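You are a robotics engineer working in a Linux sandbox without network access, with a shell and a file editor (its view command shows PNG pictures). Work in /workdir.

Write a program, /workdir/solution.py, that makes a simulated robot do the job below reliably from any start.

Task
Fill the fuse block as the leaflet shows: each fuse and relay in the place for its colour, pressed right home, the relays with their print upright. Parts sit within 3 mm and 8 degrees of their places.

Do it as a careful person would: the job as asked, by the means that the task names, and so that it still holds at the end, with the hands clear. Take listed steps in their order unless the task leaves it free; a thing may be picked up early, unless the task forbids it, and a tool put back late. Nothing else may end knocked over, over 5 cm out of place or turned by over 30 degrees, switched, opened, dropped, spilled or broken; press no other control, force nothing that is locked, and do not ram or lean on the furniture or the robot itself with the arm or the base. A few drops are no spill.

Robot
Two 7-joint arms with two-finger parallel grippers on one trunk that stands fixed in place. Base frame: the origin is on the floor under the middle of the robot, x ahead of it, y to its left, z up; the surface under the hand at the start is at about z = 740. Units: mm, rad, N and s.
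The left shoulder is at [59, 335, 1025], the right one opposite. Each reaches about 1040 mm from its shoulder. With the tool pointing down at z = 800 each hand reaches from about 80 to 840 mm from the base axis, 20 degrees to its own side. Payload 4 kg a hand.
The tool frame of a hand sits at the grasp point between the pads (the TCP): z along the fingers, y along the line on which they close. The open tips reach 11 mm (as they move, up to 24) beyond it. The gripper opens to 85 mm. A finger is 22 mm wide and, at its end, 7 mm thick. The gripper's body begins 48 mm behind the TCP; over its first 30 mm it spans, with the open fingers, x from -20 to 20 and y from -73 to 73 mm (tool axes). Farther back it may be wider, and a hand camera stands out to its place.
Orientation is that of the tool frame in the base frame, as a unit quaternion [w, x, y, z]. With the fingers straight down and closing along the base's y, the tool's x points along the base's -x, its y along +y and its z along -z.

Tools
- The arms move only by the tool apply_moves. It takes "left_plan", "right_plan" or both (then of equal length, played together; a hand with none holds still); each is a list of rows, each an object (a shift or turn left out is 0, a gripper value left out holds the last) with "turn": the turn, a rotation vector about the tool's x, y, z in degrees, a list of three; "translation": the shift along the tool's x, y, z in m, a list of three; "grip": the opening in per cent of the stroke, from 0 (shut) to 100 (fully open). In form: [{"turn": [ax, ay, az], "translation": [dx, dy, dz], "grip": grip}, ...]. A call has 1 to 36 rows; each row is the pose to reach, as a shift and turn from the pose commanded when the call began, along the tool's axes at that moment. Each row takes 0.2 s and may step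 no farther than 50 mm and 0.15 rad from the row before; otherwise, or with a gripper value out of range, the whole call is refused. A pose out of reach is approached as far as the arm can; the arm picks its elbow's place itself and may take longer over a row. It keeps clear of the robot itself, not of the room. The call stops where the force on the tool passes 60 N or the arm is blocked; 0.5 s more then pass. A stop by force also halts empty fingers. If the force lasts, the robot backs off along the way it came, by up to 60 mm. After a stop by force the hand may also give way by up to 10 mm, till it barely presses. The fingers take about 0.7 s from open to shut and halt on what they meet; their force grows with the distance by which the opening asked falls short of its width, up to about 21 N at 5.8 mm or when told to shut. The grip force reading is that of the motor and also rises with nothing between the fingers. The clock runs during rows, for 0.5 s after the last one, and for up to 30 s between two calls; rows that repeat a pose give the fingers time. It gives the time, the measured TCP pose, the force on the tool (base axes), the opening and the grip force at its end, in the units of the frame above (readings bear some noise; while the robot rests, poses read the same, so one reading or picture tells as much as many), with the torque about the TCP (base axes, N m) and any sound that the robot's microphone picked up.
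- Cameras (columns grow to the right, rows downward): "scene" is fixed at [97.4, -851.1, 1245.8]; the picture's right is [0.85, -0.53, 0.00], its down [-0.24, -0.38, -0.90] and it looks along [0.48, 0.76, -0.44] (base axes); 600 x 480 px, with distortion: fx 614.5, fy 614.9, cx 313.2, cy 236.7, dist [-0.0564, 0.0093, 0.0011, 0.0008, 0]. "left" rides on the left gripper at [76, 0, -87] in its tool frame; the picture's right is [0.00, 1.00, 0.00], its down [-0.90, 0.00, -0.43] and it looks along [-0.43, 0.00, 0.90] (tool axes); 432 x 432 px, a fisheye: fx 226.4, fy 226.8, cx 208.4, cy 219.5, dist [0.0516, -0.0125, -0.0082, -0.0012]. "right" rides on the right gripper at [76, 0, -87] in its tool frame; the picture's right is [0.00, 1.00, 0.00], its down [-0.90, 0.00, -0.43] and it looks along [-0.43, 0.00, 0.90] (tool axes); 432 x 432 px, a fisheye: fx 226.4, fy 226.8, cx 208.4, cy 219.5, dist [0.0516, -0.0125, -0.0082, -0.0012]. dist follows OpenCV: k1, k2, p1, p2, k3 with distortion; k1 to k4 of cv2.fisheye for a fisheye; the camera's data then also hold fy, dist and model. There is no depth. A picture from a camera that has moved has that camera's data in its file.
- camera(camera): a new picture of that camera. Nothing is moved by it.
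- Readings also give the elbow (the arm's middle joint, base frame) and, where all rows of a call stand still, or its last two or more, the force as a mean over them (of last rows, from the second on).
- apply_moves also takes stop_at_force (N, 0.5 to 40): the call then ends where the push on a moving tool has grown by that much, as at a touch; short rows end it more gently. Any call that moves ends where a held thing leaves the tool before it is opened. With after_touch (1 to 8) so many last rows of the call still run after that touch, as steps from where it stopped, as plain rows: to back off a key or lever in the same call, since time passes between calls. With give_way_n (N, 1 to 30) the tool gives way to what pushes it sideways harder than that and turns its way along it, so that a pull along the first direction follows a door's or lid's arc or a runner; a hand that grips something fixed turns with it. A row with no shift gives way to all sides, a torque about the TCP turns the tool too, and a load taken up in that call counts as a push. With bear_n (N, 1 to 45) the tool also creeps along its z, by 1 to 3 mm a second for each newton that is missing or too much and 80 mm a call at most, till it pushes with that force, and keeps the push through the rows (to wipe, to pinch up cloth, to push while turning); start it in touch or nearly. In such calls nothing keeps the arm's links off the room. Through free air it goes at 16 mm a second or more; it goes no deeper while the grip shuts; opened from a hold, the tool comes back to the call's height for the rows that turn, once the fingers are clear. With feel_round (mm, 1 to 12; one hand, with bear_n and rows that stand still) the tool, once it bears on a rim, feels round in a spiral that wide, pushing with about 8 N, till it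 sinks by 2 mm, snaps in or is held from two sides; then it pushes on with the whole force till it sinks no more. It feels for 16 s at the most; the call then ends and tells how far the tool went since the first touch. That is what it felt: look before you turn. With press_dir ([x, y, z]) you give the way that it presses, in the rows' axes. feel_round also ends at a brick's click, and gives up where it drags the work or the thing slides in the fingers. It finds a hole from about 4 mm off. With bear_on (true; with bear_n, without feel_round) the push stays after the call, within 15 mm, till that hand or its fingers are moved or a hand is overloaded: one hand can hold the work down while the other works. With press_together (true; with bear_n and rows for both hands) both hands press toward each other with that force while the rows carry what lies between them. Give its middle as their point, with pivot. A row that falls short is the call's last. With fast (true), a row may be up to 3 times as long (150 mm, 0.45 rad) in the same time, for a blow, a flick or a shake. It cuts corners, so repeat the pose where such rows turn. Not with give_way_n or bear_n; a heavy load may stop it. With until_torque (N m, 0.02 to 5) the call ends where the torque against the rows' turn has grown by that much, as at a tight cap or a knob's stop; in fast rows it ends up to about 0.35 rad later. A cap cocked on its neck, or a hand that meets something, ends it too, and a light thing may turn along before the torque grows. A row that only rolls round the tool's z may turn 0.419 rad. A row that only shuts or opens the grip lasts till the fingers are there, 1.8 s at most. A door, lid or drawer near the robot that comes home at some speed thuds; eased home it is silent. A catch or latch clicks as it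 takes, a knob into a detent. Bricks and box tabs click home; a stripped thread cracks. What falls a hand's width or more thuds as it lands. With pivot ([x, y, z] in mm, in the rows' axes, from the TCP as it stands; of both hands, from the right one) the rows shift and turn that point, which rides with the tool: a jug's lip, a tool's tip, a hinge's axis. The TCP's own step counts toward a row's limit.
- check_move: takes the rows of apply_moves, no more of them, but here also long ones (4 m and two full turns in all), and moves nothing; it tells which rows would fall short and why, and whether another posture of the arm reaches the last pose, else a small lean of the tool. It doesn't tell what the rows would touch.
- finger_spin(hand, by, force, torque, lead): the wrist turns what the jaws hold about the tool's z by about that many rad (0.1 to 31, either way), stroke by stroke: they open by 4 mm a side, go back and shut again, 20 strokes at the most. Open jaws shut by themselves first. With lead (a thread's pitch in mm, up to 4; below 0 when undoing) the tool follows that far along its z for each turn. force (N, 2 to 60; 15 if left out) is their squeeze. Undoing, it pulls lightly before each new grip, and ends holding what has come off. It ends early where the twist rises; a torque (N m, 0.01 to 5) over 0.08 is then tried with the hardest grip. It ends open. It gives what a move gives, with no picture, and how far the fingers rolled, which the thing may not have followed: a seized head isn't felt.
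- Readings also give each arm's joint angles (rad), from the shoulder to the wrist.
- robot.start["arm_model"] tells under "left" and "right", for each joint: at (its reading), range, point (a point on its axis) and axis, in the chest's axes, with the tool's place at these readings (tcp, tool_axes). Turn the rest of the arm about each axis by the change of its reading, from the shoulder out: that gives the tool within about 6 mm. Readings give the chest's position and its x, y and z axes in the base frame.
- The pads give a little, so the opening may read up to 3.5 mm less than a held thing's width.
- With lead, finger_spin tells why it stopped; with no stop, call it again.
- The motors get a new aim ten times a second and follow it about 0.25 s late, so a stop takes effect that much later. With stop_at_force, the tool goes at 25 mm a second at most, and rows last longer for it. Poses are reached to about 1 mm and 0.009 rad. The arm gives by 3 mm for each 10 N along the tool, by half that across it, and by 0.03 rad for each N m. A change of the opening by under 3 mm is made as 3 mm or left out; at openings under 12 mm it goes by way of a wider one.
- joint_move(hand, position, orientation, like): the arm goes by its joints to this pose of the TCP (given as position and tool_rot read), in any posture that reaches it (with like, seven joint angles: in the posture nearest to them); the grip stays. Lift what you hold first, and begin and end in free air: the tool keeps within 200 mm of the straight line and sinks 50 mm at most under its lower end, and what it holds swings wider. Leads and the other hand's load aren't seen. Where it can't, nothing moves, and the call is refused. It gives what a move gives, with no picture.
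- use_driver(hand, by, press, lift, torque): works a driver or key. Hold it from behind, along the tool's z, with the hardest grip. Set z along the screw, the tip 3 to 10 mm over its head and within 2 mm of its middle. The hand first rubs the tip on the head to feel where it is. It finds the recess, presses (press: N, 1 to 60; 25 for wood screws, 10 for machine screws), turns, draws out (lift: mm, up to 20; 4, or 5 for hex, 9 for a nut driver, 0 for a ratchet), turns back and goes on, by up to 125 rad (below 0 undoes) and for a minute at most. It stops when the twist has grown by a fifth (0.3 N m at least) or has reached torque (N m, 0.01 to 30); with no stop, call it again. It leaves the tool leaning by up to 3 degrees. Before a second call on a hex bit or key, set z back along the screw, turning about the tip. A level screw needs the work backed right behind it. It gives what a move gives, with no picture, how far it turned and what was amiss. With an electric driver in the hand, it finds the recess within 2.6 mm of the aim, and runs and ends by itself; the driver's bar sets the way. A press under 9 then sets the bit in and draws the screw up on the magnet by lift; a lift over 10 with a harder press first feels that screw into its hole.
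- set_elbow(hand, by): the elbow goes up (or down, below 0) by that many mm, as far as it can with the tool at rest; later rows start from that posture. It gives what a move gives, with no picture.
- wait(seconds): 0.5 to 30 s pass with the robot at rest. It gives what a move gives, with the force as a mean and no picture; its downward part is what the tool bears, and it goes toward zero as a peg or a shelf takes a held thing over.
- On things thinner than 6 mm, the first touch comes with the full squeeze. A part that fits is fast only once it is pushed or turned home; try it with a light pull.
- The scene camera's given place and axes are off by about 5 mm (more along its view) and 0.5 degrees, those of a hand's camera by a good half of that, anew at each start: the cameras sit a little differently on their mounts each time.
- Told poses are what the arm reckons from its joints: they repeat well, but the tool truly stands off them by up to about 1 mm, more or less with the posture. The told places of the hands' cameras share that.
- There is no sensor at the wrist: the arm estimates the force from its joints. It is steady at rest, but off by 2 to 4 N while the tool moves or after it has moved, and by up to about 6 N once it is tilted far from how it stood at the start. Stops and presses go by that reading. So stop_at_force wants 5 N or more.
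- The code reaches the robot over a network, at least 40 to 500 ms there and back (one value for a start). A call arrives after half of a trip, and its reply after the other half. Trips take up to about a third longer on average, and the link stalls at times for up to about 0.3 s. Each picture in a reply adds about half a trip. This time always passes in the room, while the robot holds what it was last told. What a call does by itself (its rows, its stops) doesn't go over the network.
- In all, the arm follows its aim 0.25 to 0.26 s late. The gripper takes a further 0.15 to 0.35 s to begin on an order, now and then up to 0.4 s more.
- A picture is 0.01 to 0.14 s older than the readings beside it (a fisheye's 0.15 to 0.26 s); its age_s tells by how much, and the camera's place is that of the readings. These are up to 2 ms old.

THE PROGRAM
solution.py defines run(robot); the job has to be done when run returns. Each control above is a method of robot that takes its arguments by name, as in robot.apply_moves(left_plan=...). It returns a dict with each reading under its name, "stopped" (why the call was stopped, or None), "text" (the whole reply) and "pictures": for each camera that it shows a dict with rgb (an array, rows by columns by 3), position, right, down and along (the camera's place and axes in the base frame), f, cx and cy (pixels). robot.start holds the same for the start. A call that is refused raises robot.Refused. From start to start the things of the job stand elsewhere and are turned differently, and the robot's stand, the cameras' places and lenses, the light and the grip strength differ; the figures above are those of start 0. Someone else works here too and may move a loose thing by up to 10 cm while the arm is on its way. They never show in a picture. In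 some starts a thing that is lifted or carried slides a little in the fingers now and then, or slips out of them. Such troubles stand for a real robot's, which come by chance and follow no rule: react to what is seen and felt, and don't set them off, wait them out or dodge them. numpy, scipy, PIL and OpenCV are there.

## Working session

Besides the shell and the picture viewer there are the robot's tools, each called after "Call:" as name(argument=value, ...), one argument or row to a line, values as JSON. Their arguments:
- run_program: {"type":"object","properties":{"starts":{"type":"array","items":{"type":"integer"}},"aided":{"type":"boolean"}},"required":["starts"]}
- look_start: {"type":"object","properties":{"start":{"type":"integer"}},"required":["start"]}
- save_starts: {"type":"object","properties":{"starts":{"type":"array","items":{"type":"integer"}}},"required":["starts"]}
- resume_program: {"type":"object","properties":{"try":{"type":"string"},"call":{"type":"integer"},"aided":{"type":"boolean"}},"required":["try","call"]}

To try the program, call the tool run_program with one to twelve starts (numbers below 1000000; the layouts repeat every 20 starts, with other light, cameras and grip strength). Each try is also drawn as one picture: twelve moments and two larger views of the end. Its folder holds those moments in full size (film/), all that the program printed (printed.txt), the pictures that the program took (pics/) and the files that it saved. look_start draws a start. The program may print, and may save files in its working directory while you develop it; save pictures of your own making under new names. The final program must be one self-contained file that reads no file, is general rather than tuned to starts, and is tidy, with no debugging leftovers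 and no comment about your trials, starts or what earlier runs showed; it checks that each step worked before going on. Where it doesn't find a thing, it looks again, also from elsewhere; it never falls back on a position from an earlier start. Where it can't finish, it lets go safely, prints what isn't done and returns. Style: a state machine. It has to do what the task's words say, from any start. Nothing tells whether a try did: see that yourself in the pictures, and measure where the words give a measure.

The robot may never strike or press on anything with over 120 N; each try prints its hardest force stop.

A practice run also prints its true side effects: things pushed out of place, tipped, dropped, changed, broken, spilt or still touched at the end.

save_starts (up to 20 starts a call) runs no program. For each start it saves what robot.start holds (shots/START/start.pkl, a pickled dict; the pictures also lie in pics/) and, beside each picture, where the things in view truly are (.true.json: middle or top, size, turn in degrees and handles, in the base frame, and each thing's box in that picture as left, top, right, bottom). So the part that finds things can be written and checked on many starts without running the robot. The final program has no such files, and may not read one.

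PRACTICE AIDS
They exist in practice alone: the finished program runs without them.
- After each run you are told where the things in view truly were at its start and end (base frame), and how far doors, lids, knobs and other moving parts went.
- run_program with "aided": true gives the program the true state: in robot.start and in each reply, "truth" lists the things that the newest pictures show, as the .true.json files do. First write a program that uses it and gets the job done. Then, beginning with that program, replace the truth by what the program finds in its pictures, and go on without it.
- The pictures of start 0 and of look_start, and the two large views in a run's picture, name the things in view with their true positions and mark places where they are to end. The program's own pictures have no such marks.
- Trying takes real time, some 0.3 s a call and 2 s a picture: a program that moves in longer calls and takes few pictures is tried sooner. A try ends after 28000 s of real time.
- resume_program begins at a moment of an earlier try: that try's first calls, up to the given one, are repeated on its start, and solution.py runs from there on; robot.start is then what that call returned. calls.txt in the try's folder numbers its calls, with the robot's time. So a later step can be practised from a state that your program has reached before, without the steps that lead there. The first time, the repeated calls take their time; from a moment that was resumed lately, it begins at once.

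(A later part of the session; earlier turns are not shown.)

```bash
cd /workdir && cat src/p3_vision.py
```

```text
# ------------------------------------------------------------------ colours and edges

FUSE_HUES = {"yellow": 50.0, "green": 135.0, "orange": 22.0, "red": 0.0, "blue": 220.0}
RELAY_COLOURS = ("grey", "white")
TABLE_COLOUR = np.float32([1.06, 1.0, 0.88])


def kind_of(colour):
    return "relay" if colour in RELAY_COLOURS else "fuse"


def ramp(values, start, end):
    """0 at start, 1 at end and beyond."""
    return np.clip((values - start) / (end - start), 0, 1)


def blurred(image, sigma):
    return cv2.GaussianBlur(image, (0, 0), sigma)


def tint_of(colours):
    """Red and blue against green, as logarithms."""
    logs = np.log(np.asarray(colours, np.float32) + 2)
    return logs[..., ::2] - logs[..., 1:2]


def table_tint(views, block):
    """The tint that the bare table has in these views, all of one camera."""
    points = plane_grid(block * Pose([0, 0, -BLOCK_HEIGHT]), (-210, -90), (-400, 400), 5.0)
    return np.median(np.vstack([tint_of(values[seen]) for values, seen in (view.sample(points) for view in views)]), 0)


def picked(image, columns, rows):
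    """An image's values at a grid of pixel places."""
    return cv2.remap(image, np.asarray(columns, np.float32), np.asarray(rows, np.float32), cv2.INTER_LINEAR)


class Sight:
    """What a view shows: how like each colour every pixel is, and which way its edges run.

    Its maps are kept as small whole numbers, since a survey holds dozens of sights.
    """

    def __init__(self, view, tint, block):
        self.view = view
        on_block = view.silhouette(block(surface_points(BLOCK_BOXES[0], 30.0)))
        image = view.rgb.astype(np.float32)
        balanced = self._balance(blurred(image, 0.6), tint, (view.clear > 0) & ~on_block)
        self.percent = {name: cv2.convertScaleAbs(values * view.clear, alpha=100)
                        for name, values in self._likeness(balanced, on_block).items()}
        sharp = 1000 * self._edges(image) * view.clear[..., None]
        self.edges_per_mille = [blurred(sharp, 0.7).astype(np.int16), blurred(2 * sharp, 1.8).astype(np.int16)]

    @staticmethod
    def _balance(image, tint, off_block):
        """The picture in the light that falls on the table nearby."""
        table = (np.linalg.norm(tint_of(image) - tint, axis=-1) < 0.07) & off_block
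        usual = np.exp([tint[0], 0, tint[1]]) * (np.median(image[table, 1]) if table.sum() > 500 else 130.0)
        weight = (table & (image[..., 1] > 0.5 * usual[1])).astype(np.float32)[..., None]
        small = blurred(cv2.resize(np.dstack([image * weight, weight]), None, fx=0.25, fy=0.25,
                                   interpolation=cv2.INTER_AREA), 5)
        light = (small[..., :3] + 0.02 * usual) / (small[..., 3:] + 0.02)
        return image / cv2.resize(light.astype(np.float32), image.shape[1::-1]) * TABLE_COLOUR

    @staticmethod
    def _likeness(balanced, on_block):
        hue, saturation, value = cv2.split(cv2.cvtColor(balanced, cv2.COLOR_RGB2HSV))
        lit = ramp(value, 0.12, 0.25)

        def near(wanted, spread):
            return ramp(np.abs(wrap(hue - wanted)), 1.6 * spread, spread)

        # Glare makes colours pale but bright, and overexposure turns yellow greenish.
        vivid = saturation * np.maximum(value, 1)
        like = {name: near(FUSE_HUES[name], spread) * ramp(vivid, least, least + 0.15) * lit
                for name, spread, least in (("green", 25, 0.2), ("red", 8, 0.25), ("blue", 20, 0.2))}
        like["yellow"] = ramp(hue, 37, 42) * ramp(hue, 78, 70) * ramp(vivid, 0.33, 0.48) * lit
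        like["orange"] = near(FUSE_HUES["orange"], 8) * ramp(saturation + 0.3 * value, 0.8, 0.95) * ramp(value, 0.3, 0.5)
        like["wood"] = near(27, 9) * ramp(saturation, 0.2, 0.3) * (1 - like["orange"])
        like["metal"] = ramp(saturation, 0.14, 0.08)
        like["grey"] = (ramp(saturation, 0.13, 0.07) * ramp(value, 1.3, 1.1)
                        * ramp(value - np.float32(0.3) * on_block, 0.25, 0.45))
        like["white"] = ramp(saturation, 0.17, 0.11) * ramp(value, 1.05, 1.2)
        like["bright"] = balanced.mean(-1)
        return like

    @staticmethod
    def _edges(image):
        """Edge strength against its surroundings, as a vector at twice the gradient's angle."""
        bright = image.mean(-1, keepdims=True)
        channels = blurred(2.5 * image - 1.5 * bright, 0.6) / (blurred(bright, 3)[..., None] + 15)
        dx, dy = (cv2.Scharr(channels, cv2.CV_32F, *order) / 32 for order in ((1, 0), (0, 1)))
        energy = (dx * dx + dy * dy).mean(-1)
        doubled = np.dstack([(dx * dx - dy * dy).mean(-1), 2 * (dx * dy).mean(-1)])
        return doubled / np.sqrt((energy + 1e-8) * (blurred(energy, 2.5) + 0.015 ** 2))[..., None]

    def like(self, colour, columns, rows):
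        return picked(self.percent[colour], columns, rows) / np.float32(100)

    def around(self, colour, point):
        """How like the colour the picture is in a ring just outside a part at this point."""
        radius = 26 * self.view.focal[0] / np.linalg.norm(point - self.view.camera.pos)
        ring = self.view.project(point) + radius * np.array([level(turn)[:2] for turn in range(0, 360, 15)])
        return float(self.like(colour, *ring.T).mean())

    def shows(self, point, slant=1.0):
        """Whether the point is in plain sight, at no more than this slant from below the camera."""
        way = point - self.view.camera.pos
        return math.hypot(*way[:2]) < -slant * way[2] and bool(self.view.sample(point[None, None])[1][0, 0])


# ------------------------------------------------------------------ models

class Model:
    """A thing made of boxes and flat metal pins. The first box is its body, which is coloured and hides what is behind."""

    def __init__(self, boxes, spacing=3.0, pins=()):
        self.boxes = [np.array(box, float) for box in (*boxes, *pins)]
        self.body = self.boxes[0]
        self.pin_box = np.array([np.min(pins, (0, 2)), np.max(pins, (0, 2))]).T if pins else None
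        self.outline = np.vstack([corners(box) for box in self.boxes])
        samples = []
        for box in self.boxes:
            for axis in np.flatnonzero(box[:, 1] > box[:, 0]):
                count = math.ceil(np.ptp(box[axis]) / spacing)
                marks = [sorted(set(ends)) for ends in box]
                marks[axis] = np.linspace(*box[axis], 2 * count + 1)[1::2]
                samples += [(*point, *np.eye(3)[axis] * np.ptp(box[axis]) / count) for point in itertools.product(*marks)]
        samples = np.unique(np.round(samples, 2), axis=0).astype(np.float32)
        self.points, along = samples[:, :3], samples[:, 3:]
        self.inside = corners([low + (high - low) * np.array([0.12, 0.5, 0.88]) for low, high in self.body])
        self.metal = np.array([np.mean(pin, 1) + (0, 0, shift) for pin in pins for shift in (-1, 3)]).reshape(-1, 3)
        self.samples = [np.float32([*points.T, np.ones(len(points))])
                        for points in (self.points, self.points + along / 4, self.inside, self.metal)]

    def hidden(self, points, eyes):
        """For each eye and point (in the model's frame), whether the body stands between them."""
        enter, leave = np.float32(0), np.float32(np.inf)
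        for eye, point, ends in zip(np.float32(eyes.T), np.float32(points.T), np.float32(self.body + (0.3, -0.3))):
            way = eye[:, None] - point + 1e-6
            low, high = (ends[0] - point) / way, (ends[1] - point) / way
            enter, leave = np.maximum(enter, np.minimum(low, high)), np.minimum(leave, np.maximum(low, high))
        return enter < leave

    def evidence(self, colour, sights, places, rots, coarse=False):
        """For many poses at once: the length of edge found, the length in sight, and how well the colours fit."""
        found, shown, paint, metal = np.zeros((4, len(places)))
        for sight in sights:
            view = sight.view
            carries = np.dstack([view.camera.rot.T @ rots, view.camera.local(places)]).astype(np.float32)
            starts, ends, inside, pins = (view.through_lens(*carries.transpose(1, 0, 2) @ points) for points in self.samples)
            eyes = np.einsum("nji,nj->ni", rots, view.camera.pos - places)
            du, dv = ends[0] - starts[0], ends[1] - starts[1]
            squared = du * du + dv * dv + 1e-6
            edges = picked(sight.edges_per_mille[coarse], *starts)
            weight = np.sqrt(squared) * (picked(view.clear, *starts) & ~self.hidden(self.points, eyes))
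            millimetres = 4 * np.linalg.norm(eyes, axis=1) / view.focal[0]
            match = (edges[..., 0] * (dv * dv - du * du) - edges[..., 1] * (2 * du * dv)) / squared
            found += millimetres * (weight * match).sum(1) / 1000
            shown += millimetres * weight.sum(1)
            paint += sight.like(colour, *inside).mean(1)
            if len(self.metal):
                metal += ((sight.like("metal", *pins) - 0.4) * ~self.hidden(self.metal, eyes)).mean(1)
        return np.array([found, shown, paint, metal]) / len(sights)

    def score(self, colour, sights, places, rots, coarse=False):
        found, shown, paint, metal = self.evidence(colour, sights, places, rots, coarse)
        return (found - 0.25 * shown) / (2 * np.ptp(self.body, 1).sum()) + paint + 0.15 * metal


def plates(middles, z_range):
    """Flat pins, each given as its middle's x and y and its sizes along them."""
    return [((x - size_x / 2, x + size_x / 2), (y - size_y / 2, y + size_y / 2), z_range)
            for x, y, size_x, size_y in middles]


# A part's frame lies in the middle of its body, with z toward the pins. In its socket x points to the far row.
PARTS = {"fuse": Model([((-14.5, 14.5), (-4, 4), (-10.8, 10.8))],
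                       pins=plates([(-8.1, 0, 8, 0), (8.1, 0, 8, 0)], (10.8, 23.6))),
         "relay": Model([((-14, 14), (-14, 14), (-12.6, 12.6))],
                        pins=plates([(0, -8.4, 6.3, 0), (0, 8.4, 6.3, 0), (-8.4, 0, 6.3, 0), (8.4, 0, 0, 6.3)], (12.6, 24.4)))}
STANDS = [Model([((-length, length), (-26, 26), (0, 21))]
                + [((-length, length), (y, y), (21, 21)) for y in rails], spacing=6.0)
          for length, rails in ((92, (-13, -3.3, 3.3, 13)), (62, (-12.5, 12.5)))]


def climb(score, pose, steps, rounds=14):
    """The best pose near this one and its score, by trying ever finer shifts and turns.

    Each of the steps is a shift (mm) and a turn (degrees) in the base frame, about the pose's own place.
    """
    random = np.random.default_rng(0)
    steps = np.asarray(steps, float)
    tries, size, best = 12 * len(steps), 1.0, -math.inf
    for _ in range(rounds):
        amounts = random.normal(size=(tries, len(steps))) * (random.random((tries, len(steps))) < 0.6)
        amounts[0] = 0
        moves = size * amounts @ steps
        places = pose.pos + moves[:, :3]
        rots = Rotation.from_rotvec(moves[:, 3:], degrees=True).as_matrix() @ pose.rot
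        scores = score(places, rots)
        top = int(np.argmax(scores))
        pose, best = Pose(places[top], rots[top]), scores[top]
        size *= 0.6 if top == 0 else 0.9
    return pose, float(best)


SLIDING = np.diag([1.5, 1.5, 0, 0, 0, 4.0])[[0, 1, 5]]
FREE = np.diag([1.0, 1.0, 1.5, 5.0, 5.0, 3.0])


def nearest_sights(sights, point, count=6):
    """The sights that show this point best."""
    showing = [sight for sight in sights if sight.shows(point, 1.1)]
    return sorted(showing, key=lambda sight: np.linalg.norm(sight.view.camera.pos - point))[:count]


def likeness_from_above(sights, points, colours):
    """Mean likeness to each colour on a level grid, over the sights that look steeply onto it."""
    total = np.zeros((*points.shape[:2], len(colours)), np.float32)
    weights = np.full(points.shape[:2], 0.3, np.float32)
    for sight in sights:
        camera = sight.view.camera.pos
        radius = camera[2] - points[0, 0, 2]
        weight = ramp(np.hypot(*(points - camera)[..., :2].transpose(2, 0, 1)), 1.1 * radius, 0.7 * radius)
        if not weight.any():
            continue
        window = ndimage.find_objects((weight > 0).astype(int))[0]
        pixels = cv2.split(np.float32(sight.view.project(points[window])))
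        weight = weight[window] * picked(sight.view.clear, *pixels)
        weights[window] += weight
        total[window] += weight[..., None] * np.dstack([sight.like(name, *pixels) for name in colours])
    return total / weights[..., None]


def find_stands(sights, area):
    """Model and pose of each wooden stand in an area, a level grid on the table at a 2 mm step."""
    wood = likeness_from_above(sights, area + (0, 0, 14), ["wood"])[..., 0] - 0.35
    guesses = []
    for model, yaw in itertools.product(STANDS, range(0, 180, 6)):
        local = np.abs(Pose(rot=about("z", yaw)).local(plane_grid(Pose(), (-112, 112), (-112, 112), 2.0)))
        outside = (local[..., :2] - model.body[:2, 1]).max(-1)
        kernel = np.select([outside < 0, outside < 12], [1 / (outside < 0).sum(), -0.4 / (outside < 0).sum()])
        fit = cv2.filter2D(wood, -1, kernel.astype(np.float32), borderType=cv2.BORDER_REPLICATE)
        for cell in np.argwhere((fit > 0.25) & (fit == cv2.dilate(fit, np.ones((25, 25))))):
            guesses.append((fit[tuple(cell)] * model.body[0, 1] ** 0.3, model, Pose(area[tuple(cell)], about("z", yaw))))
    stands = []
    for _, model, pose in sorted(guesses, key=lambda guess: -guess[0]):
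        if any(box_distance(other.local(pose(model.inside * (0.6, 0, 1))), taken.body).min() < 5 for taken, other in stands):
            continue
        seeing = nearest_sights(sights, pose.pos, 8)
        if seeing:
            stands.append(fit_stand(model, pose, seeing))
    return stands


def fit_stand(model, pose, sights):
    """Model and pose of the stand that lies about here; its edges tell which of the two kinds it is."""
    def settled(model, pose, size):
        return climb(lambda places, rots: model.score("wood", sights, places, rots, size > 1), pose,
                     SLIDING * (1, 1, 1, 1, 1, 0.3) * size, 8)[0]

    pose = settled(model, pose, 1.5)
    places = pose(np.outer(np.arange(-40, 41, 2), (1, 0, 0)))
    found, shown = np.array([each.evidence("wood", sights, places, np.tile(pose.rot, (len(places), 1, 1)))[:2]
                             for each in STANDS]).transpose(1, 0, 2)
    kind, index = np.unravel_index(np.argmax(found - 0.25 * shown), found.shape)
    return STANDS[kind], settled(STANDS[kind], Pose(places[index], pose.rot), 0.5)


# ------------------------------------------------------------------ loose parts

PINS_DOWN = np.diag([1.0, -1.0, -1.0])
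PINS_AHEAD = np.array([[0.0, 0, 1], [1, 0, 0], [0, 1, 0]])
# The ways in which a part can rest: its orientation, the turn after which it looks the same, and its least height.
# A fuse stays upright only in a stand or a socket.
ATTITUDES = {"fuse": [(about("y", 3) @ PINS_AHEAD, 360, 4.3), (PINS_DOWN, 180, 31.6),
                      (PINS_AHEAD @ about("z", 90), 360, 14.5)],
             "relay": [(PINS_AHEAD, 360, 14.0), (PINS_DOWN, 90, 24.4), (np.eye(3), 90, 12.6)]}
LEAST_SCORE = {"fuse": 0.65, "relay": 0.85}
SURE_SCORE = 1.15


class Part:
    """A loose fuse or relay, as last seen."""

    def __init__(self, colour, pose, score=0.0):
        self.colour, self.kind, self.pose, self.score = colour, kind_of(colour), pose, score
        self.model = PARTS[self.kind]
        self.size = np.ptp(self.model.body, 1)

    def __str__(self):
        return f"{self.colour} {self.kind}"

    @property
    def pins(self):
        return self.pose.rot[:, 2]


def fit_part(colour, sights, place, table, spread=6.0):
    """The part of this colour that lies about here, in whatever attitude."""
    kind = kind_of(colour)
    model, guesses = PARTS[kind], []
    shifts = np.linspace(-spread, spread, 2 * round(spread / 3) + 1)
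    for attitude, period, least in ATTITUDES[kind]:
        heights = table + least + np.arange(0, 62, 4.5)
        near = (heights > place[2] - 8 - model.body[1, 1]) & (heights < place[2] + 9)
        heights = heights[near][:4] if near.any() else heights[:1]
        for sector in range(0, period, 90):
            poses = corners([place[0] + shifts, place[1] + shifts, heights, range(sector, sector + 90, 15)])
            rots = Rotation.from_euler("z", poses[:, 3:], degrees=True).as_matrix() @ attitude
            scores = model.score(colour, sights[:4], poses[:, :3], rots, coarse=True)
            top = np.argmax(scores)
            guesses.append((scores[top], Pose(poses[top, :3], rots[top])))
    guesses = sorted(guesses, key=lambda guess: -guess[0])[:5]
    return max((refine_part(Part(colour, pose), sights, table) for _, pose in guesses), key=lambda part: part.score)


def at_rest(part):
    """The orientation nearest to a part's own in which it can rest, and its middle's height over what it rests on."""
    attitude, _, least = max(ATTITUDES[part.kind], key=lambda way: np.abs(way[0][2]) @ np.abs(part.pose.rot[2]))
    up = np.abs(attitude[2]) * np.sign(part.pose.rot[2] + 1e-9)
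    if part.kind == "fuse" and abs(up[1]) > 0.9:
        up[2] = attitude[2, 2]
    return turned_onto(part.pose.rot @ up, UP) @ part.pose.rot, part.model.body[2, 1] if up[2] > 0.9 else least


def refine_part(part, sights, table):
    """The same part, fitted closely. It may lean or lie raised only where the pictures clearly say so."""
    def score(places, rots, coarse=False):
        sunk = table - places[:, 2] - (rots[:, 2] @ part.model.outline.T).min(1)
        return part.model.score(part.colour, sights, places, rots, coarse) - 0.05 * (sunk - 0.5).clip(0)

    pose, _ = climb(lambda places, rots: score(places, rots, True), part.pose, FREE * 1.3, 5)
    leaning, best = climb(score, pose, FREE * 0.7, 9)
    rot, least = at_rest(Part(part.colour, leaning))
    pose, level_best = climb(score, Pose(leaning.pos, rot), FREE[[0, 1, 2, 5]] * 0.6, 6)
    if level_best < best - 0.2 and turn_between(pose, leaning) > 5:
        pose, level_best = leaning, best
    if leaning.pos[2] < table + least + 8:
        ray = leaning.pos - np.mean([sight.view.camera.pos for sight in sights], 0)
        lowered = Pose(leaning.pos + ray * (table + least - leaning.pos[2]) / ray[2], rot)
        lying, lying_best = climb(score, lowered, SLIDING * 0.5, 6)
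        if lying_best > level_best - 0.25:
            pose = lying
    return Part(part.colour, pose, best - 0.8 * np.mean([sight.around(part.colour, pose.pos) for sight in sights]))


def confirm_part(part, sights, table):
    """The part as these sights show it, at or close to its known place; None if it isn't there."""
    same, anew = refine_part(part, sights, table), fit_part(part.colour, sights, part.pose.pos, table, 9)
    seen = anew if anew.score > same.score + 0.12 else same
    return seen if seen.score > np.clip(0.6 * part.score, LEAST_SCORE[part.kind], SURE_SCORE) else None


def fit_held(part, tool, held, sights):
    """A held part's pose in the tool's frame. It stays as reckoned unless it has clearly slid or turned between the pads."""
    reckoned = tool * held

    def score(places, rots, coarse=False):
        slid = np.linalg.norm(places - reckoned.pos, axis=1)
        return part.model.score(part.colour, sights, places, rots, coarse) - 0.01 * slid

    x, y, z = tool.rot.T
    steps = np.array([[*x, 0, 0, 0], [*z, 0, 0, 0], [0, 0, 0, *3 * y], [*0.3 * y, 0, 0, 0]])
    _, unmoved = climb(score, reckoned, 0.4 * steps, 4)
    pose, _ = climb(lambda places, rots: score(places, rots, True), reckoned, 2.5 * steps, 8)
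    pose, best = climb(score, pose, 0.7 * steps, 10)
    if best < unmoved + 0.15:
        return held
    moved = tool.inverse() * pose
    return Pose(moved.pos * (1, 0, 1), moved.rot)


def find_roll(part, pose, sights, doubt):
    """By how much a relay's pose must be turned about its pins for them to match the sights.

    The pose as given is put at a disadvantage by the doubt.
    """
    scores = [climb(lambda places, rots: part.model.score(part.colour, sights, places, rots),
                    pose * Pose(rot=about("z", roll)), np.eye(6)[:3], 6)[1] for roll in range(0, 360, 90)]
    note("rolls", np.round(np.array(scores) * 100))
    return 90 * int(np.argmax(np.subtract(scores, (doubt, 0, 0, 0))))


def is_seated(part, sight, block, socket):
    """Whether the sight shows the part's body in its place, and not the empty socket."""
    body = Model([part.model.body])
    _, score = climb(lambda places, rots: body.score(part.colour, [sight], places, rots), part.pose, np.eye(6)[:2], 6)
    note("seated", socket, round(score, 2))
    return score > 0.75 and not sight_sockets(sight.view, block, [socket], 4)


def relay_colour(part, sights):
    """Grey or white, by how bright the relay's upper face is against the table."""
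    face = plane_grid(Pose(part.pose.pos + UP * 13), (-8, 8), (-8, 8), 4.0)
    values = [np.median(sight.like("bright", *sight.view.project(face).T)) for sight in sights]
    return "white" if np.median(values) > 1.24 else "grey"


def find_parts(sights, area, wanted_area, counts, table, doubted):
    """What looks like loose parts in an area, with the colours to be counted. At doubted places it scores less."""
    found = []
    for colour, place, _ in sorted(colour_spots(sights, area, wanted_area, list(counts)), key=lambda spot: -spot[2]):
        seeing = nearest_sights(sights, place)
        sure = [part for part in found if part.score > SURE_SCORE]
        if (len(seeing) >= 2 and sum(part.colour == colour for part in sure) < counts[colour]
                and all(box_distance(part.pose.local(place), part.model.body) > 3 for part in sure)):
            part = fit_part(colour, seeing, place, table)
            part.score -= 0.3 * sum(math.dist(part.pose.pos[:2], other[:2]) < 15 for other in doubted)
            if part.kind == "relay" and all(each in counts for each in RELAY_COLOURS):
                part.colour = relay_colour(part, seeing)
            found.append(part)
    return found


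def best_parts(candidates, counts):
    """The most convincing of these parts: one at each place, and of each colour no more than its count."""
    parts = []
    for part in sorted(candidates, key=lambda part: -part.score):
        if (part.score > LEAST_SCORE[part.kind]
                and sum(other.colour == part.colour for other in parts) < counts[part.colour]
                and all(np.linalg.norm(other.pose.pos - part.pose.pos) > 9 for other in parts)):
            parts.append(part)
    return parts


def colour_spots(sights, area, wanted_area, colours):
    """Places in space over an area (a level grid on the table, at a 2 mm step) that look like each colour."""
    best, best_height = np.zeros((2, *area.shape[:2], len(colours)), np.float32)
    for height in range(4, 76, 7):
        layer = likeness_from_above(sights, area + UP * height, colours)
        layer = (blurred(layer, 3.5) - blurred(layer, 14)).reshape(best.shape) * wanted_area[..., None]
        best_height[layer > best] = height
        best = np.maximum(best, layer)
    spots = []
    for colour, like, heights in zip(colours, cv2.split(best), cv2.split(best_height)):
        cells = np.argwhere((like > 0.17) & (like == cv2.dilate(like, np.ones((15, 15)))))
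        for cell in sorted(map(tuple, cells), key=lambda cell: -like[cell])[:6]:
            spots.append((colour, area[cell] + UP * heights[cell], like[cell]))
    return spots
```

```bash
cd /workdir && cat src/p2_block.py src/p4_leaflet.py rec.py build.sh dev.py ed.py sh.sh
```

```text
# ------------------------------------------------------------------ the block

# The block's frame lies in its top face, midway between the rows, with x toward the far row.
BLOCK_HEIGHT = 34.0
BLOCK_BOXES = [((-64, 56), (-140, 140), (-34, 0)), ((-70, 62), (-144, 144), (-34, -29)),
               ((-16, 8), (-167, 167), (-34, -30)), ((-9, 1), (-162, 162), (-34, -26)),
               ((56, 98), (81, 102), (-34, -7))]
SOCKETS = [(kind, np.array([x, y, 0.0])) for x in (-29, 29)
           for kind, columns in (("fuse", (118, 87, 56, 25, -6)), ("relay", (-56, -110))) for y in columns]
SLOTS = {"fuse": [(-8.1, 0, 9.4, 2.2), (8.1, 0, 9.4, 2.2)],
         "relay": [(0, -8.4, 7.6, 2.2), (0, 8.4, 7.6, 2.2), (-8.4, 0, 7.6, 2.2), (8.4, 0, 2.2, 7.6)]}
SOCKET_SIZE = {"fuse": (33.0, 13.6), "relay": (32.0, 32.0)}


def draw_block(points):
    """Brightness of the empty block's top at these points of its frame."""
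    x, y = points[..., 0], points[..., 1]
    image = np.full(x.shape, 55, np.float32)

    def paint(at_x, at_y, size_x, size_y, value):
        image[(np.abs(x - at_x) < size_x / 2) & (np.abs(y - at_y) < size_y / 2)] = value

    for kind, (at_x, at_y, _) in SOCKETS:
        size = np.array(SOCKET_SIZE[kind])
        paint(at_x, at_y, *size, 150)
        paint(at_x, at_y, *(size - 1), 90)
        paint(at_x - 25, at_y, 7, 27, 130)
        for dx, dy, size_x, size_y in SLOTS[kind]:
            paint(at_x + dx, at_y + dy, size_x + 1.2, size_y + 1.2, 130)
            paint(at_x + dx, at_y + dy, size_x, size_y, 15)
    return image


def block_template(pose, x_range, y_range, step, blur):
    fine = 5
    pad = step * (fine - 1) / fine / 2
    image = draw_block(plane_grid(pose, np.add(x_range, (-pad, pad)), np.add(y_range, (-pad, pad)), step / fine))
    image = cv2.resize(image, None, fx=1 / fine, fy=1 / fine, interpolation=cv2.INTER_AREA)
    return cv2.GaussianBlur(image, (0, 0), blur)


SOCKET_TEMPLATES = {kind: block_template(Pose(middle), *np.outer(np.ceil(np.array(SOCKET_SIZE[kind]) / 2) + 2, (-1, 1)), 0.5, 0.3)
                    for kind, middle in SOCKETS[4:6]}


def grey(image):
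    return np.asarray(image, np.float32).mean(-1)


def peak(scores):
    """Place (row, column) of the highest score, to a fraction of a cell, and that score."""
    row, column = np.unravel_index(np.argmax(scores), scores.shape)
    if not (0 < row < scores.shape[0] - 1 and 0 < column < scores.shape[1] - 1):
        return np.array([row, column], float), -1.0
    shift = [(a - c) / (2 * (a - 2 * b + c) - 1e-9)
             for a, b, c in (scores[row - 1:row + 2, column], scores[row, column - 1:column + 2])]
    return np.array([row, column]) + shift, float(scores[row, column])


def find_block(views, table):
    """Rough pose of the block, from the pattern of its sockets; None if it isn't seen."""
    step, best, best_score = 2.0, None, 0.3

    def detail(image):
        image = np.log(image + 20)
        return np.clip(image - cv2.GaussianBlur(image, (0, 0), 5), -0.25, 0.25)

    points = plane_grid(Pose([0, 0, table + BLOCK_HEIGHT]), (150, 950), (-600, 600), step)
    maps = []
    for view in views:
        image, seen = view.sample(points)
        maps.append(detail(grey(image)) * cv2.erode(seen.astype(np.uint8), np.ones((5, 5))))
        maps[-1][::2, ::2] += 0.02
    upright = detail(block_template(Pose(), (-170, 170), (-170, 170), step, 0.8))
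    middle = upright.shape[0] // 2
    for yaw in range(-30, 31, 3):
        extent = np.abs(corners(((-58, 58), (-134, 134), (0,))) @ about("z", yaw).T).max(0)[:2] // step
        rows, columns = (slice(middle - int(half), middle + int(half) + 1) for half in extent)
        turned = cv2.warpAffine(upright, cv2.getRotationMatrix2D((middle, middle), yaw, 1), upright.shape)
        template = turned[rows, columns]
        for image in maps:
            place, score = peak(cv2.matchTemplate(image, template, cv2.TM_CCOEFF_NORMED))
            if score > best_score:
                best, best_score = Pose(points[0, 0] + [*(place + extent) * step, 0], about("z", yaw)), score
    return best


def sight_sockets(view, block, empty, reach):
    """The pixels at which this view shows the middles of the empty sockets, by socket number."""
    step, found = 0.5, {}
    for number in empty:
        kind, middle = SOCKETS[number]
        half_x, half_y = np.ceil(np.array(SOCKET_SIZE[kind]) / 2) + 2
        spot = block * Pose(middle)
        distance = np.linalg.norm(spot.pos - view.camera.pos)
        if view.camera.pos[2] - spot.pos[2] < 0.55 * distance:
            continue
        image, seen = view.sample(plane_grid(spot, (-half_x - reach, half_x + reach),
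                                             (-half_y - reach, half_y + reach), step))
        border = int(reach / step)
        if not seen[border:-border, border:-border].all():
            continue
        blur = 0.9 * distance / view.focal[0] / step
        template = cv2.GaussianBlur(SOCKET_TEMPLATES[kind], (0, 0), blur)
        place, score = peak(cv2.matchTemplate(grey(image), template, cv2.TM_CCOEFF_NORMED))
        if score > 0.7:
            found[number] = view.project(spot([*(place * step - reach), 0]))
    return found


def fit_block(views, block, empty, mount_error=None, reach=4.0):
    """The block's place and turn on its level, from its empty sockets; None if too few are seen.

    With mount_error, the camera's mounting error is fitted too, and returned along with the pose.
    """
    sights = [(view, sight_sockets(view, block, empty, reach)) for view in views]
    sights = [(view, np.array([SOCKETS[n][1] for n in found]), np.array(list(found.values())))
              for view, found in sights if found]
    if sum(len(pixels) for _, _, pixels in sights) < (2 if mount_error is None else 20):
        return None

    def placed(values):
        return block.nudged([values[0], values[1], 0, 0, 0, values[2]])

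    def misses(values):
        pose, own = placed(values), values[3:]
        terms = [(view.project(pose(points), view.told.nudged(own) if len(own) else None) - pixels).ravel()
                 for view, points, pixels in sights]
        return np.concatenate(terms + [own * np.repeat([0.1, 1.0], len(own) // 2)])

    start = np.zeros(3) if mount_error is None else np.r_[np.zeros(3), mount_error]
    fit = least_squares(misses, start, loss="soft_l1", f_scale=0.5, diff_step=None, x_scale=1.0)
    return placed(fit.x) if mount_error is None else (placed(fit.x), fit.x[3:])


# ------------------------------------------------------------------ the leaflet

# The sheet's frame lies in the middle of its foot line, with x up the slope and y to the left.
SHEET_SLOPE = 60.0
PLAN_MARKS = [(43.1 + 0.413 * x, -101.2 + 0.413 * y) for _, (x, y, _) in SOCKETS]
STEP_ICONS = [(267, y) for y in (10.5, -90.5, -191.5)] + [(178, y) for y in (111.5, 10.5, -90.5, -191.5)]
COLOURS = (*FUSE_HUES, *RELAY_COLOURS)


def mosaic(views, points):
    """The views blended on a grid of points, each mostly as the nearest camera shows it; plain where none does."""
    weights = 1e-9
    total = weights * np.median(views[0].rgb[views[0].clear > 0])
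    for view in views:
        image, seen = view.sample(points)
        weight = (seen * (150 / np.linalg.norm(points - view.camera.pos, axis=-1)) ** 8)[..., None]
        total, weights = total + image * weight, weights + weight
    return (total / weights).astype(np.float32)


def draw_sheet(step):
    """Brightness of the sheet's lower part: two dark pictures of the block under a row of steps."""
    x, y, _ = plane_grid(Pose(), (8, 188), (-204, 204), step).transpose(2, 0, 1)
    image = np.ones(x.shape, np.float32)
    image[(np.abs(x - 124) < 26) & (np.abs((y - 3) % 101 - 54) < 44)] = 0.6
    image[(np.abs(x - 41.9) < 26.7) & (np.abs(y + 101.1) < 59.7)] = 0.2
    image[(np.abs(x - 49.5 - 0.13 * (y - 101)) < 25) & (np.abs(y - 101 + 0.14 * (x - 49.5)) < 60)] = 0.2
    return blurred(image, 0.8)


def find_leaflet(views, block):
    """Pose of the leaflet's sheet, which stands behind the block; None if it isn't seen."""
    def sheet_at(x, y, yaw):
        return block * Pose([x, y, -BLOCK_HEIGHT], about("z", yaw) @ about("y", -SHEET_SLOPE))

    def likeness(values, step, reach=0):
        points = plane_grid(sheet_at(*values), (8, 188), (-204 - reach, 204 + reach), step)
        return cv2.matchTemplate(grey(mosaic(views, points)), draw_sheet(step), cv2.TM_CCOEFF_NORMED)[0]

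    guesses = [(scores.max(), x, 4 * scores.argmax() - 140, yaw)
               for x, yaw in itertools.product(range(70, 211, 10), range(-12, 13, 4))
               for scores in [likeness((x, 0, yaw), 4, 140)]]
    start = np.array(max(guesses)[1:], float)
    fit = minimize(lambda values: -likeness(values, 2)[0], start, method="Nelder-Mead",
                   options={"initial_simplex": start + np.vstack([np.zeros(3), np.diag([4, 4, 2])]), "xatol": 0.1})
    return sheet_at(*fit.x) if -fit.fun > 0.55 else None


def read_marks(views, sheet, marks, colours):
    """Which of the colours each printed mark has, each colour used once; None if more than one mark is unclear."""
    paper = np.median(mosaic(views, plane_grid(sheet, (20, 75), (-30, 20), 3.0)), (0, 1))
    costs = []
    for x, y in marks:
        patch = mosaic(views, plane_grid(sheet, (x - 4, x + 4), (y - 4, y + 4), 0.5)).reshape(-1, 3) / paper
        strongest = patch[np.argsort(np.ptp(patch, axis=1) / (patch.max(1) + 0.2))[-len(patch) // 4:]].mean(0)
        hue, saturation, _ = cv2.cvtColor(strongest[None, None], cv2.COLOR_RGB2HSV)[0, 0]
        vivid = ramp(saturation, 0.13, 0.3)
        costs.append([abs(wrap(hue - FUSE_HUES[colour])) + 60 * (1 - vivid) if colour in FUSE_HUES
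                      else 60 * vivid + 30 * abs(np.median(patch) - (colour == "white")) for colour in colours])
    rows, columns = linear_sum_assignment(costs)
    return [colours[n] for n in columns] if np.sort(np.array(costs)[rows, columns])[-2] < 30 else None


def read_leaflet(views, sheet):
    """The sockets to fill, as (number, colour) in the order of the steps; None if it can't be read."""
    plan = read_marks(views, sheet, PLAN_MARKS, 2 * COLOURS)
    steps = read_marks(views, sheet, STEP_ICONS, COLOURS)
    if not plan or not steps or any(kind_of(colour) != kind for colour, (kind, _) in zip(plan, SOCKETS)):
        return None
    return sorted(enumerate(plan), key=lambda job: steps.index(job[1]))


# ---- development recorder
import pickle, time, traceback, copy
np.set_printoptions(precision=1, suppress=True, linewidth=200)
def _strip(r):
    r = dict(r)
    if 'pictures' in r:
        r['pictures'] = {c: {k: v for k, v in p.items() if k != 'rgb'} for c, p in r['pictures'].items()}
    if 'went since' not in r.get('text', ''): r.pop('text', None)
    return r
NOTES = []
LIMIT = 420
RESUME = None
RELAYS_FIRST = 0
def note(*a):
    NOTES.append(' '.join(str(x) for x in a))
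def _plain(x):
    if isinstance(x, Pose): return ('Pose', x.pos, x.rot)
    if isinstance(x, Part): return ('Part', x.colour, _plain(x.pose), x.score)
    if isinstance(x, Model): return ('Stand', STANDS.index(x))
    if isinstance(x, Arm): return ('Arm', x.hand)
    if isinstance(x, Grasp): return ('Grasp', *[_plain(v) for v in x])
    if isinstance(x, View): return None
    if isinstance(x, (list, tuple)): return ['L' if isinstance(x, list) else 'T'] + [_plain(v) for v in x]
    if isinstance(x, dict): return {k: _plain(v) for k, v in x.items()}
    return x
class Rec:
    def __init__(s, robot):
        s.r = robot; s.Refused = robot.Refused; s.start = robot.start; s.log = [('start', {}, _strip(robot.start))]; s.t = 0; s.n = 0; s.time = 0; s.states = []
    def __getattr__(s, name):
        def call(**kw):
            t = time.time(); s.n += 1
            try:
                r = getattr(s.r, name)(**kw)
            except s.Refused as e:
                s.log.append((name, kw, {'refused': str(e)})); note(f'   [{s.n}] REFUSED', name, e); raise
            s.t += time.time() - t; s.time = r.get('time', s.time)
            s.log.append((name, kw, _strip(r)))
            if name != 'camera':
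                h = kw.get('hand') or ('left' if 'left_plan' in kw else 'right')
                odd = [f'{k}={v}' for k, v in r.items() if not k.startswith(('left', 'right', 'chest', 'stop', 'time', 'text', 'truth', 'pictures'))]
                note(f'   [{s.n}]', name[:5], h[0], len(kw.get(h + '_plan', [])), *[k for k in kw if k in ('bear_n', 'stop_at_force')], 't', r['time'], 'p', r[h + '_position'], 'F', r[h + '_contact_force'], 'op', r[h + '_opening'],
                     'q', [round(x, 2) for x in r[h + '_joint angles']], (r['stopped'] or '')[:130], *odd)
            else:
                note(f'   [{s.n}] camera', kw['camera'])
            return r
        return call
_STATES = 'pass_over find_block calibrate read_leaflet survey search choose approach pick drag lay_down hand_over show inspect insert press verify check_all recover finish'.split()
def _wrap(name):
    f = getattr(Job, name)
    @functools.wraps(f)
    def g(self):
        snap = {k: _plain(v) for k, v in vars(self).items() if k not in ('readings', 'arms', 'robot')}
        snap['arms'] = {h: (a.mount_error, _plain(a.aim), a.table, a.front, a.middle) for h, a in self.arms.items()}
        if REC.time > LIMIT and name != 'finish': raise RuntimeError('dev time limit')
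        REC.states.append((name, REC.n, snap))
        what = ''
        if self.part: what = f'{self.part.colour} s{self.socket} at {self.part.pose.pos} pins {np.round(self.part.pins*10)} sc {self.part.score:.2f}'
        if name in ('approach', 'pick', 'drag'): what += f' {self.grasp.use} {self.grasp.hand} cost {self.grasp.cost:.1f} op {self.grasp.opening} h {heading(self.grasp.tool.rot[:,0]):.0f}'
        if self.holder: what += f' held {self.held.pos} {np.round(self.held.rot[:,2]*57)}'
        note(f'{name} t{REC.time} n{REC.n}', what if name not in ('choose',) else '')
        try:
            return f(self)
        except Trouble as e:
            note('TROUBLE', e); raise
    setattr(Job, name, g)
for _n in _STATES:
    if hasattr(Job, _n): _wrap(_n)
_run = run
def _unplain(x, arms):
    if isinstance(x, tuple) and x and isinstance(x[0], str):
        if x[0] == 'Pose': return Pose(x[1], x[2])
        if x[0] == 'Part': return Part(x[1], _unplain(x[2], arms), x[3])
        if x[0] == 'Stand': return STANDS[x[1]]
        if x[0] == 'Arm': return arms[x[1]]
        if x[0] == 'Grasp': return Grasp(*[_unplain(v, arms) for v in x[1:]])
    if isinstance(x, list) and x and isinstance(x[0], str) and x[0] in 'LT':
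        y = [_unplain(v, arms) for v in x[1:]]; return y if x[0] == 'L' else tuple(y)
    if isinstance(x, dict): return {k: _unplain(v, arms) for k, v in x.items()}
    return x
def resumed(rec):
    folder, n = RESUME
    log = pickle.load(open(f'/workdir/runs/{folder}/log.pkl', 'rb')); states = pickle.load(open(f'/workdir/runs/{folder}/states.pkl', 'rb'))
    R = dict(log[0][2])
    for name, kw, r in log[1:n + 1]:
        if name != 'camera': R.update(r)
    rec.start = R; rec.log = log[:n + 1]; rec.n = n; rec.time = R['time']; rec.states = [x for x in states if x[1] < n]
    name, _, snap = [x for x in states if x[1] == n][0]
    j = Job(rec)
    for k, v in snap.items():
        if k != 'arms' and hasattr(j, k): setattr(j, k, _unplain(v, j.arms))
    for h, (m, aim, t, fr, mid) in snap['arms'].items():
        a = j.arms[h]; a.mount_error, a.aim, a.table, a.front, a.middle = m, _unplain(aim, None), t, fr, mid
    for p in j.parts:
        if j.part and p.colour == j.part.colour and np.allclose(p.pose.pos, j.part.pose.pos): j.part = p
    return j, name
if RELAYS_FIRST:
    _read = read_leaflet
    def read_leaflet(*a):
        todo = _read(*a)
        return todo and todo[-4:] + todo[:-4]
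INJECT = 0
if INJECT:
    # my own practice faults: open the fingers over the block or a stand, or set a relay on its head
    _carry, _move = Job.carry, Arm.move
    _inj = dict(done=set(), job=None, rng=None)
    def carry(self, tool):
        if _inj['rng'] is None: _inj['rng'] = np.random.default_rng(int(abs(self.block.pos.sum()) * 1000) + INJECT)
        rng, arm = _inj['rng'], self.holder
        state = REC.states[-1][0]
        if self.socket not in _inj['done'] and state == 'hand_over' and self.part.kind == 'relay' and rng.random() < 0.3:
            _inj['done'].add(self.socket)
            rot = max((downward(0) @ about('y', a) for a in (-52, 52)), key=lambda r: (r @ self.held.rot)[2, 2])
            rot = about('z', SIDE[arm.hand] * -70 * np.sign(rot[0, 2])) @ rot if rot[0, 2] > 0 else about('z', SIDE[arm.hand] * 110) @ rot
            lowest = (np.vstack([self.held(self.part.model.outline), hand_points(40)]) @ rot[2]).min()
            spot = self.block([-135, 0, -34])
            goal = Pose(spot - (rot @ self.held.pos) * (1, 1, 0) - UP * (lowest - 3), rot)
            _carry(self, goal.shifted(UP * 30)); arm.move(goal); arm.grip(42); arm.draw_back(50)
            note('INJECT on head'); raise Trouble('injected: on its head')
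        _inj['job'] = self if self.socket not in _inj['done'] and state in ('insert', 'hand_over', 'show') else None
        try: _carry(self, tool)
        finally: _inj['job'] = None
    def move(self, *goals, **kw):
        j, rng = _inj['job'], _inj['rng']
        if j and self is j.holder and len(goals) > 3:
            solids = [(j.block, BLOCK_BOXES[0])] + [(p, m.body) for m, p in j.stands]
            over = [k for k, g in enumerate(goals) if min(box_distance(p.local((g * j.held).pos)[:2], np.array(b)[:2]) for p, b in solids) < 4]
            over = [k for k in over if k > 1]
            if over and rng.random() < 0.5:
                _inj['done'].add(j.socket); k = over[rng.integers(len(over))]
                _move(self, *goals[:k + 1], **kw); self.grip(self.opening + 10)
                note('INJECT drop at', j.block.local((self.pose * j.held).pos)); raise Trouble('injected: dropped')
        _move(self, *goals, **kw)
    Job.carry, Arm.move = carry, move
def run(robot):
    global REC
    REC = rec = Rec(robot); t = time.time(); c = time.process_time()
    try:
        if RESUME:
            job, name = resumed(rec)
            if 'experiment' in globals(): experiment(job)
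            else:
                job.find_block = getattr(job, name); job.run()
        else:
            _run(rec)
    except Exception as e:
        if 'dev time' not in str(e): print(traceback.format_exc()[-900:]); note(traceback.format_exc())
    finally:
        pickle.dump(rec.log, open('log.pkl', 'wb')); pickle.dump(rec.states, open('states.pkl', 'wb')); open('notes.txt', 'w').write('\n'.join(NOTES))
        pickle.dump(RESUME, open('resume.pkl', 'wb'))
        print('calls', rec.n, 'sim', rec.time, 'real', round(time.time() - t), 'cpu', round(time.process_time() - c))
#!/bin/bash
# usage: [RF=1] [RESUME="'012_start9',129"] [EXP=x2.py] build.sh [sim time limit]   (dev build with recorder);  build.sh final
cd /workdir
if [ "$1" = final ]; then cat src/p*.py > solution.py; else cat src/p*.py rec.py $EXP | sed "s/^LIMIT = .*/LIMIT = ${1:-4000}/; s/^RESUME = .*/RESUME = ${RESUME:-None}/; s/^INJECT = .*/INJECT = ${INJ:-0}/; s/^RELAYS_FIRST = .*/RELAYS_FIRST = ${RF:-0}/" > solution.py; fi
python3 -m py_compile solution.py && wc -l solution.py; python3 -m pyflakes solution.py 2>/dev/null | head
import pickle,glob,sys,time,os
import numpy as np, cv2
np.set_printoptions(precision=2,suppress=True,linewidth=200)
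def note(*a): pass
exec(''.join(open(f).read() for f in sorted(glob.glob('/workdir/src/p*.py'))))
from mont import mont
from geo import save
from truth import things
def start(s):
    d=pickle.load(open(f'/workdir/shots/{s}/start.pkl','rb'))
    arms={h:Arm(None,h,d) for h in HANDS}
    return d,arms,{h:View(d['pictures'][h],arms[h]) for h in HANDS}
from PIL import Image
def runlog(folder):
    log=pickle.load(open(f'{folder}/log.pkl','rb'))
    files=sorted(f for f in glob.glob(f'{folder}/pics/*.png') if not os.path.basename(f).startswith('000_'))
    files.sort(key=lambda f:int(os.path.basename(f).split('_')[0]))
    k=0
    for c in log[0][2]['pictures']:
        log[0][2]['pictures'][c]['rgb']=np.array(Image.open(f'{folder}/pics/000_{c}.png').convert('RGB'))
    for name,kw,r in log[1:]:
        if name=='camera':
            r['pictures'][kw['camera']]['rgb']=np.array(Image.open(files[k]).convert('RGB')); k+=1
    return log
def runviews(folder):
    log=runlog(folder); R=dict(log[0][2]); arms={h:Arm(None,h,R) for h in HANDS}; V=[]
    for n,(name,kw,r) in enumerate(log):
        if name=='camera' and kw['camera']!='scene':
            v=View(r['pictures'][kw['camera']],arms[kw['camera']]); v.truth=r.get('truth'); v.call=n; V.append(v)
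        else: R.update(r)
    return V
def folder(s): return f'/workdir/runs/{"010" if s<10 else "011"}_start{s}'
def survey(s):
    V=runviews(folder(s)); c=pickle.load(open('/workdir/calib.pkl','rb'))[s]
    for v in V: v.correct(c[v.hand][2])
    return V,{h:Pose(c[h][0],c[h][1]) for h in HANDS}
def gam(im,g=.7): return (255*(np.clip(im,0,255)/255.)**g).astype('uint8')
COL=dict(table=(210,180,140),wood=(139,69,19),yellow=(220,190,0),green=(0,150,0),orange=(255,120,0),red=(255,0,0),blue=(0,0,255),grey=(0,0,0),white=(0,200,200))
def scatter(D,xr,yr,tick,size=520):
    im=np.full((size,size,3),255,'uint8')
    fx=lambda x:int((x-xr[0])/(xr[1]-xr[0])*size); fy=lambda y:int(size-(y-yr[0])/(yr[1]-yr[0])*size)
    for t in np.arange(-40,40)*tick:
        cv2.line(im,(fx(t),0),(fx(t),size),(220,)*3); cv2.line(im,(0,fy(t)),(size,fy(t)),(220,)*3)
        cv2.putText(im,f'{t:.1f}',(fx(t),size-3),0,.35,(0,0,0)); cv2.putText(im,f'{t:.1f}',(0,fy(t)),0,.35,(0,0,0))
    for k,(x,y) in D.items():
        for a,b in zip(x,y): cv2.circle(im,(fx(a),fy(b)),1,COL.get(k,(255,0,255)),-1)
    return im
def unplain(x,arms=None):
    if isinstance(x,tuple) and x and isinstance(x[0],str):
        if x[0]=='Pose': return Pose(x[1],x[2])
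        if x[0]=='Part': return Part(x[1],unplain(x[2]),x[3])
        if x[0]=='Stand': return STANDS[x[1]]
        if x[0]=='Arm': return arms[x[1]] if arms else x[1]
        if x[0]=='Grasp': return Grasp(*[unplain(v) for v in x[1:]])
    if isinstance(x,list) and x and isinstance(x[0],str) and x[0] in 'LT':
        y=[unplain(v,arms) for v in x[1:]]; return y if x[0]=='L' else tuple(y)
    if isinstance(x,dict): return {k:unplain(v,arms) for k,v in x.items()}
    return x
class Run:
    """a recorded try: views by call number, job state at any call"""
    def __init__(s,f):
        s.f=f if '/' in f else '/workdir/runs/'+f
        s.log=pickle.load(open(s.f+'/log.pkl','rb')); s.states=pickle.load(open(s.f+'/states.pkl','rb'))
        files=[x for x in glob.glob(f'{s.f}/pics/*.png') if not os.path.basename(x).startswith('000_')]
        files.sort(key=lambda x:int(os.path.basename(x).split('_')[0]))
        s.files=dict(zip([n for n,l in enumerate(s.log) if l[0]=='camera'],files))
    def readings(s,n):
        R=dict(s.log[0][2])
        for name,kw,r in s.log[1:n+1]:
            if name!='camera': R.update(r)
        return R
    def state(s,n): return [x for x in s.states if x[1]<n][-1]
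    def job(s,n):
        class Rb: pass
        r=Rb(); r.start=s.readings(n); j=Job(r); snap=s.state(n)[2]
        for k,v in snap.items():
            if k!='arms': setattr(j,k,unplain(v,j.arms))
        for h,(m,aim,t,fr,*mid) in snap['arms'].items(): a=j.arms[h]; a.mount_error,a.table,a.front,a.middle=m,t,fr,(mid or [0])[0]
        if j.part is not None:
            for i,p in enumerate(j.parts):
                if p.colour==j.part.colour and np.allclose(p.pose.pos,j.part.pose.pos): j.part=p
        return j
    def view(s,n,j=None):
        j=j or s.job(n); name,kw,r=s.log[n]; c=kw['camera']
        p=dict(r['pictures'][c],rgb=np.array(Image.open(s.files[n]).convert('RGB')))
        a=Arm(None,c,s.readings(n)); a.mount_error=j.arms[c].mount_error
        v=View(p,a); v.truth=r.get('truth'); v.call=n; return v
def zoom(v,point,r=45,k=4,parts=(),mask=False):
    c=np.round(v.project(point)).astype(int); rgb=v.rgb.copy()
    if mask: rgb[...,2][v.clear==0]=np.minimum(rgb[...,2][v.clear==0].astype(int)+60,255)
    im=cv2.resize(gam(cv2.getRectSubPix(rgb,(2*r+1,2*r+1),tuple(map(float,c))),.6),None,fx=k,fy=k,interpolation=cv2.INTER_CUBIC)
    for (model,pose),col in zip(parts,((255,0,255),(0,255,255),(0,255,0))):
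        vis=~model.hidden(model.points,pose.local(v.camera.pos)[None])[0]
        for p in v.project(pose(model.points[vis])): cv2.circle(im,tuple(np.round(((p-(c-r)+.5)*k-.5)).astype(int)),1,col,-1)
    return im
def sub(f,a,b):
    s=open(f).read(); assert s.count(a)==1,(f,a,s.count(a)); open(f,'w').write(s.replace(a,b))
def between(f,a,b,new):
    s=open(f).read(); i=s.index(a); k=s.index(b,i) if b else len(s); open(f,'w').write(s[:i]+new+s[k:]); return s[i:k]
p1,p2,p3,p4,p5,p6=['/workdir/src/'+n for n in 'p1_base.py p2_block.py p3_vision.py p4_leaflet.py p5_plan.py p6_job.py'.split()]
#!/bin/bash
# sh.sh folder from to : notes between two call numbers
awk -v a=$2 -v b=$3 '{ if (match($0,/^   \[[0-9]+\]/)) { n=substr($0,5,RLENGTH-5)+0 } ; if (n>=a && n<=b && $2!="camera") print }' /workdir/runs/$1/notes.txt | sed 's/the commanded pose is now the measured one//; s/apply //; s/stopped in row/row/; s/the force on the tool changed by as much as was asked/TOUCH/; s/the commanded pose now lie.*//; s/ F \[[^]]*\]//; s/ t [0-9.]* / /; s/^   //; s/, /,/g; s/it sank and bears again.*/SANK/' | { [ -n "$Q" ] && cat || sed 's/ q \[[^]]*\]//'; } | cut -c1-${4:-170}
```

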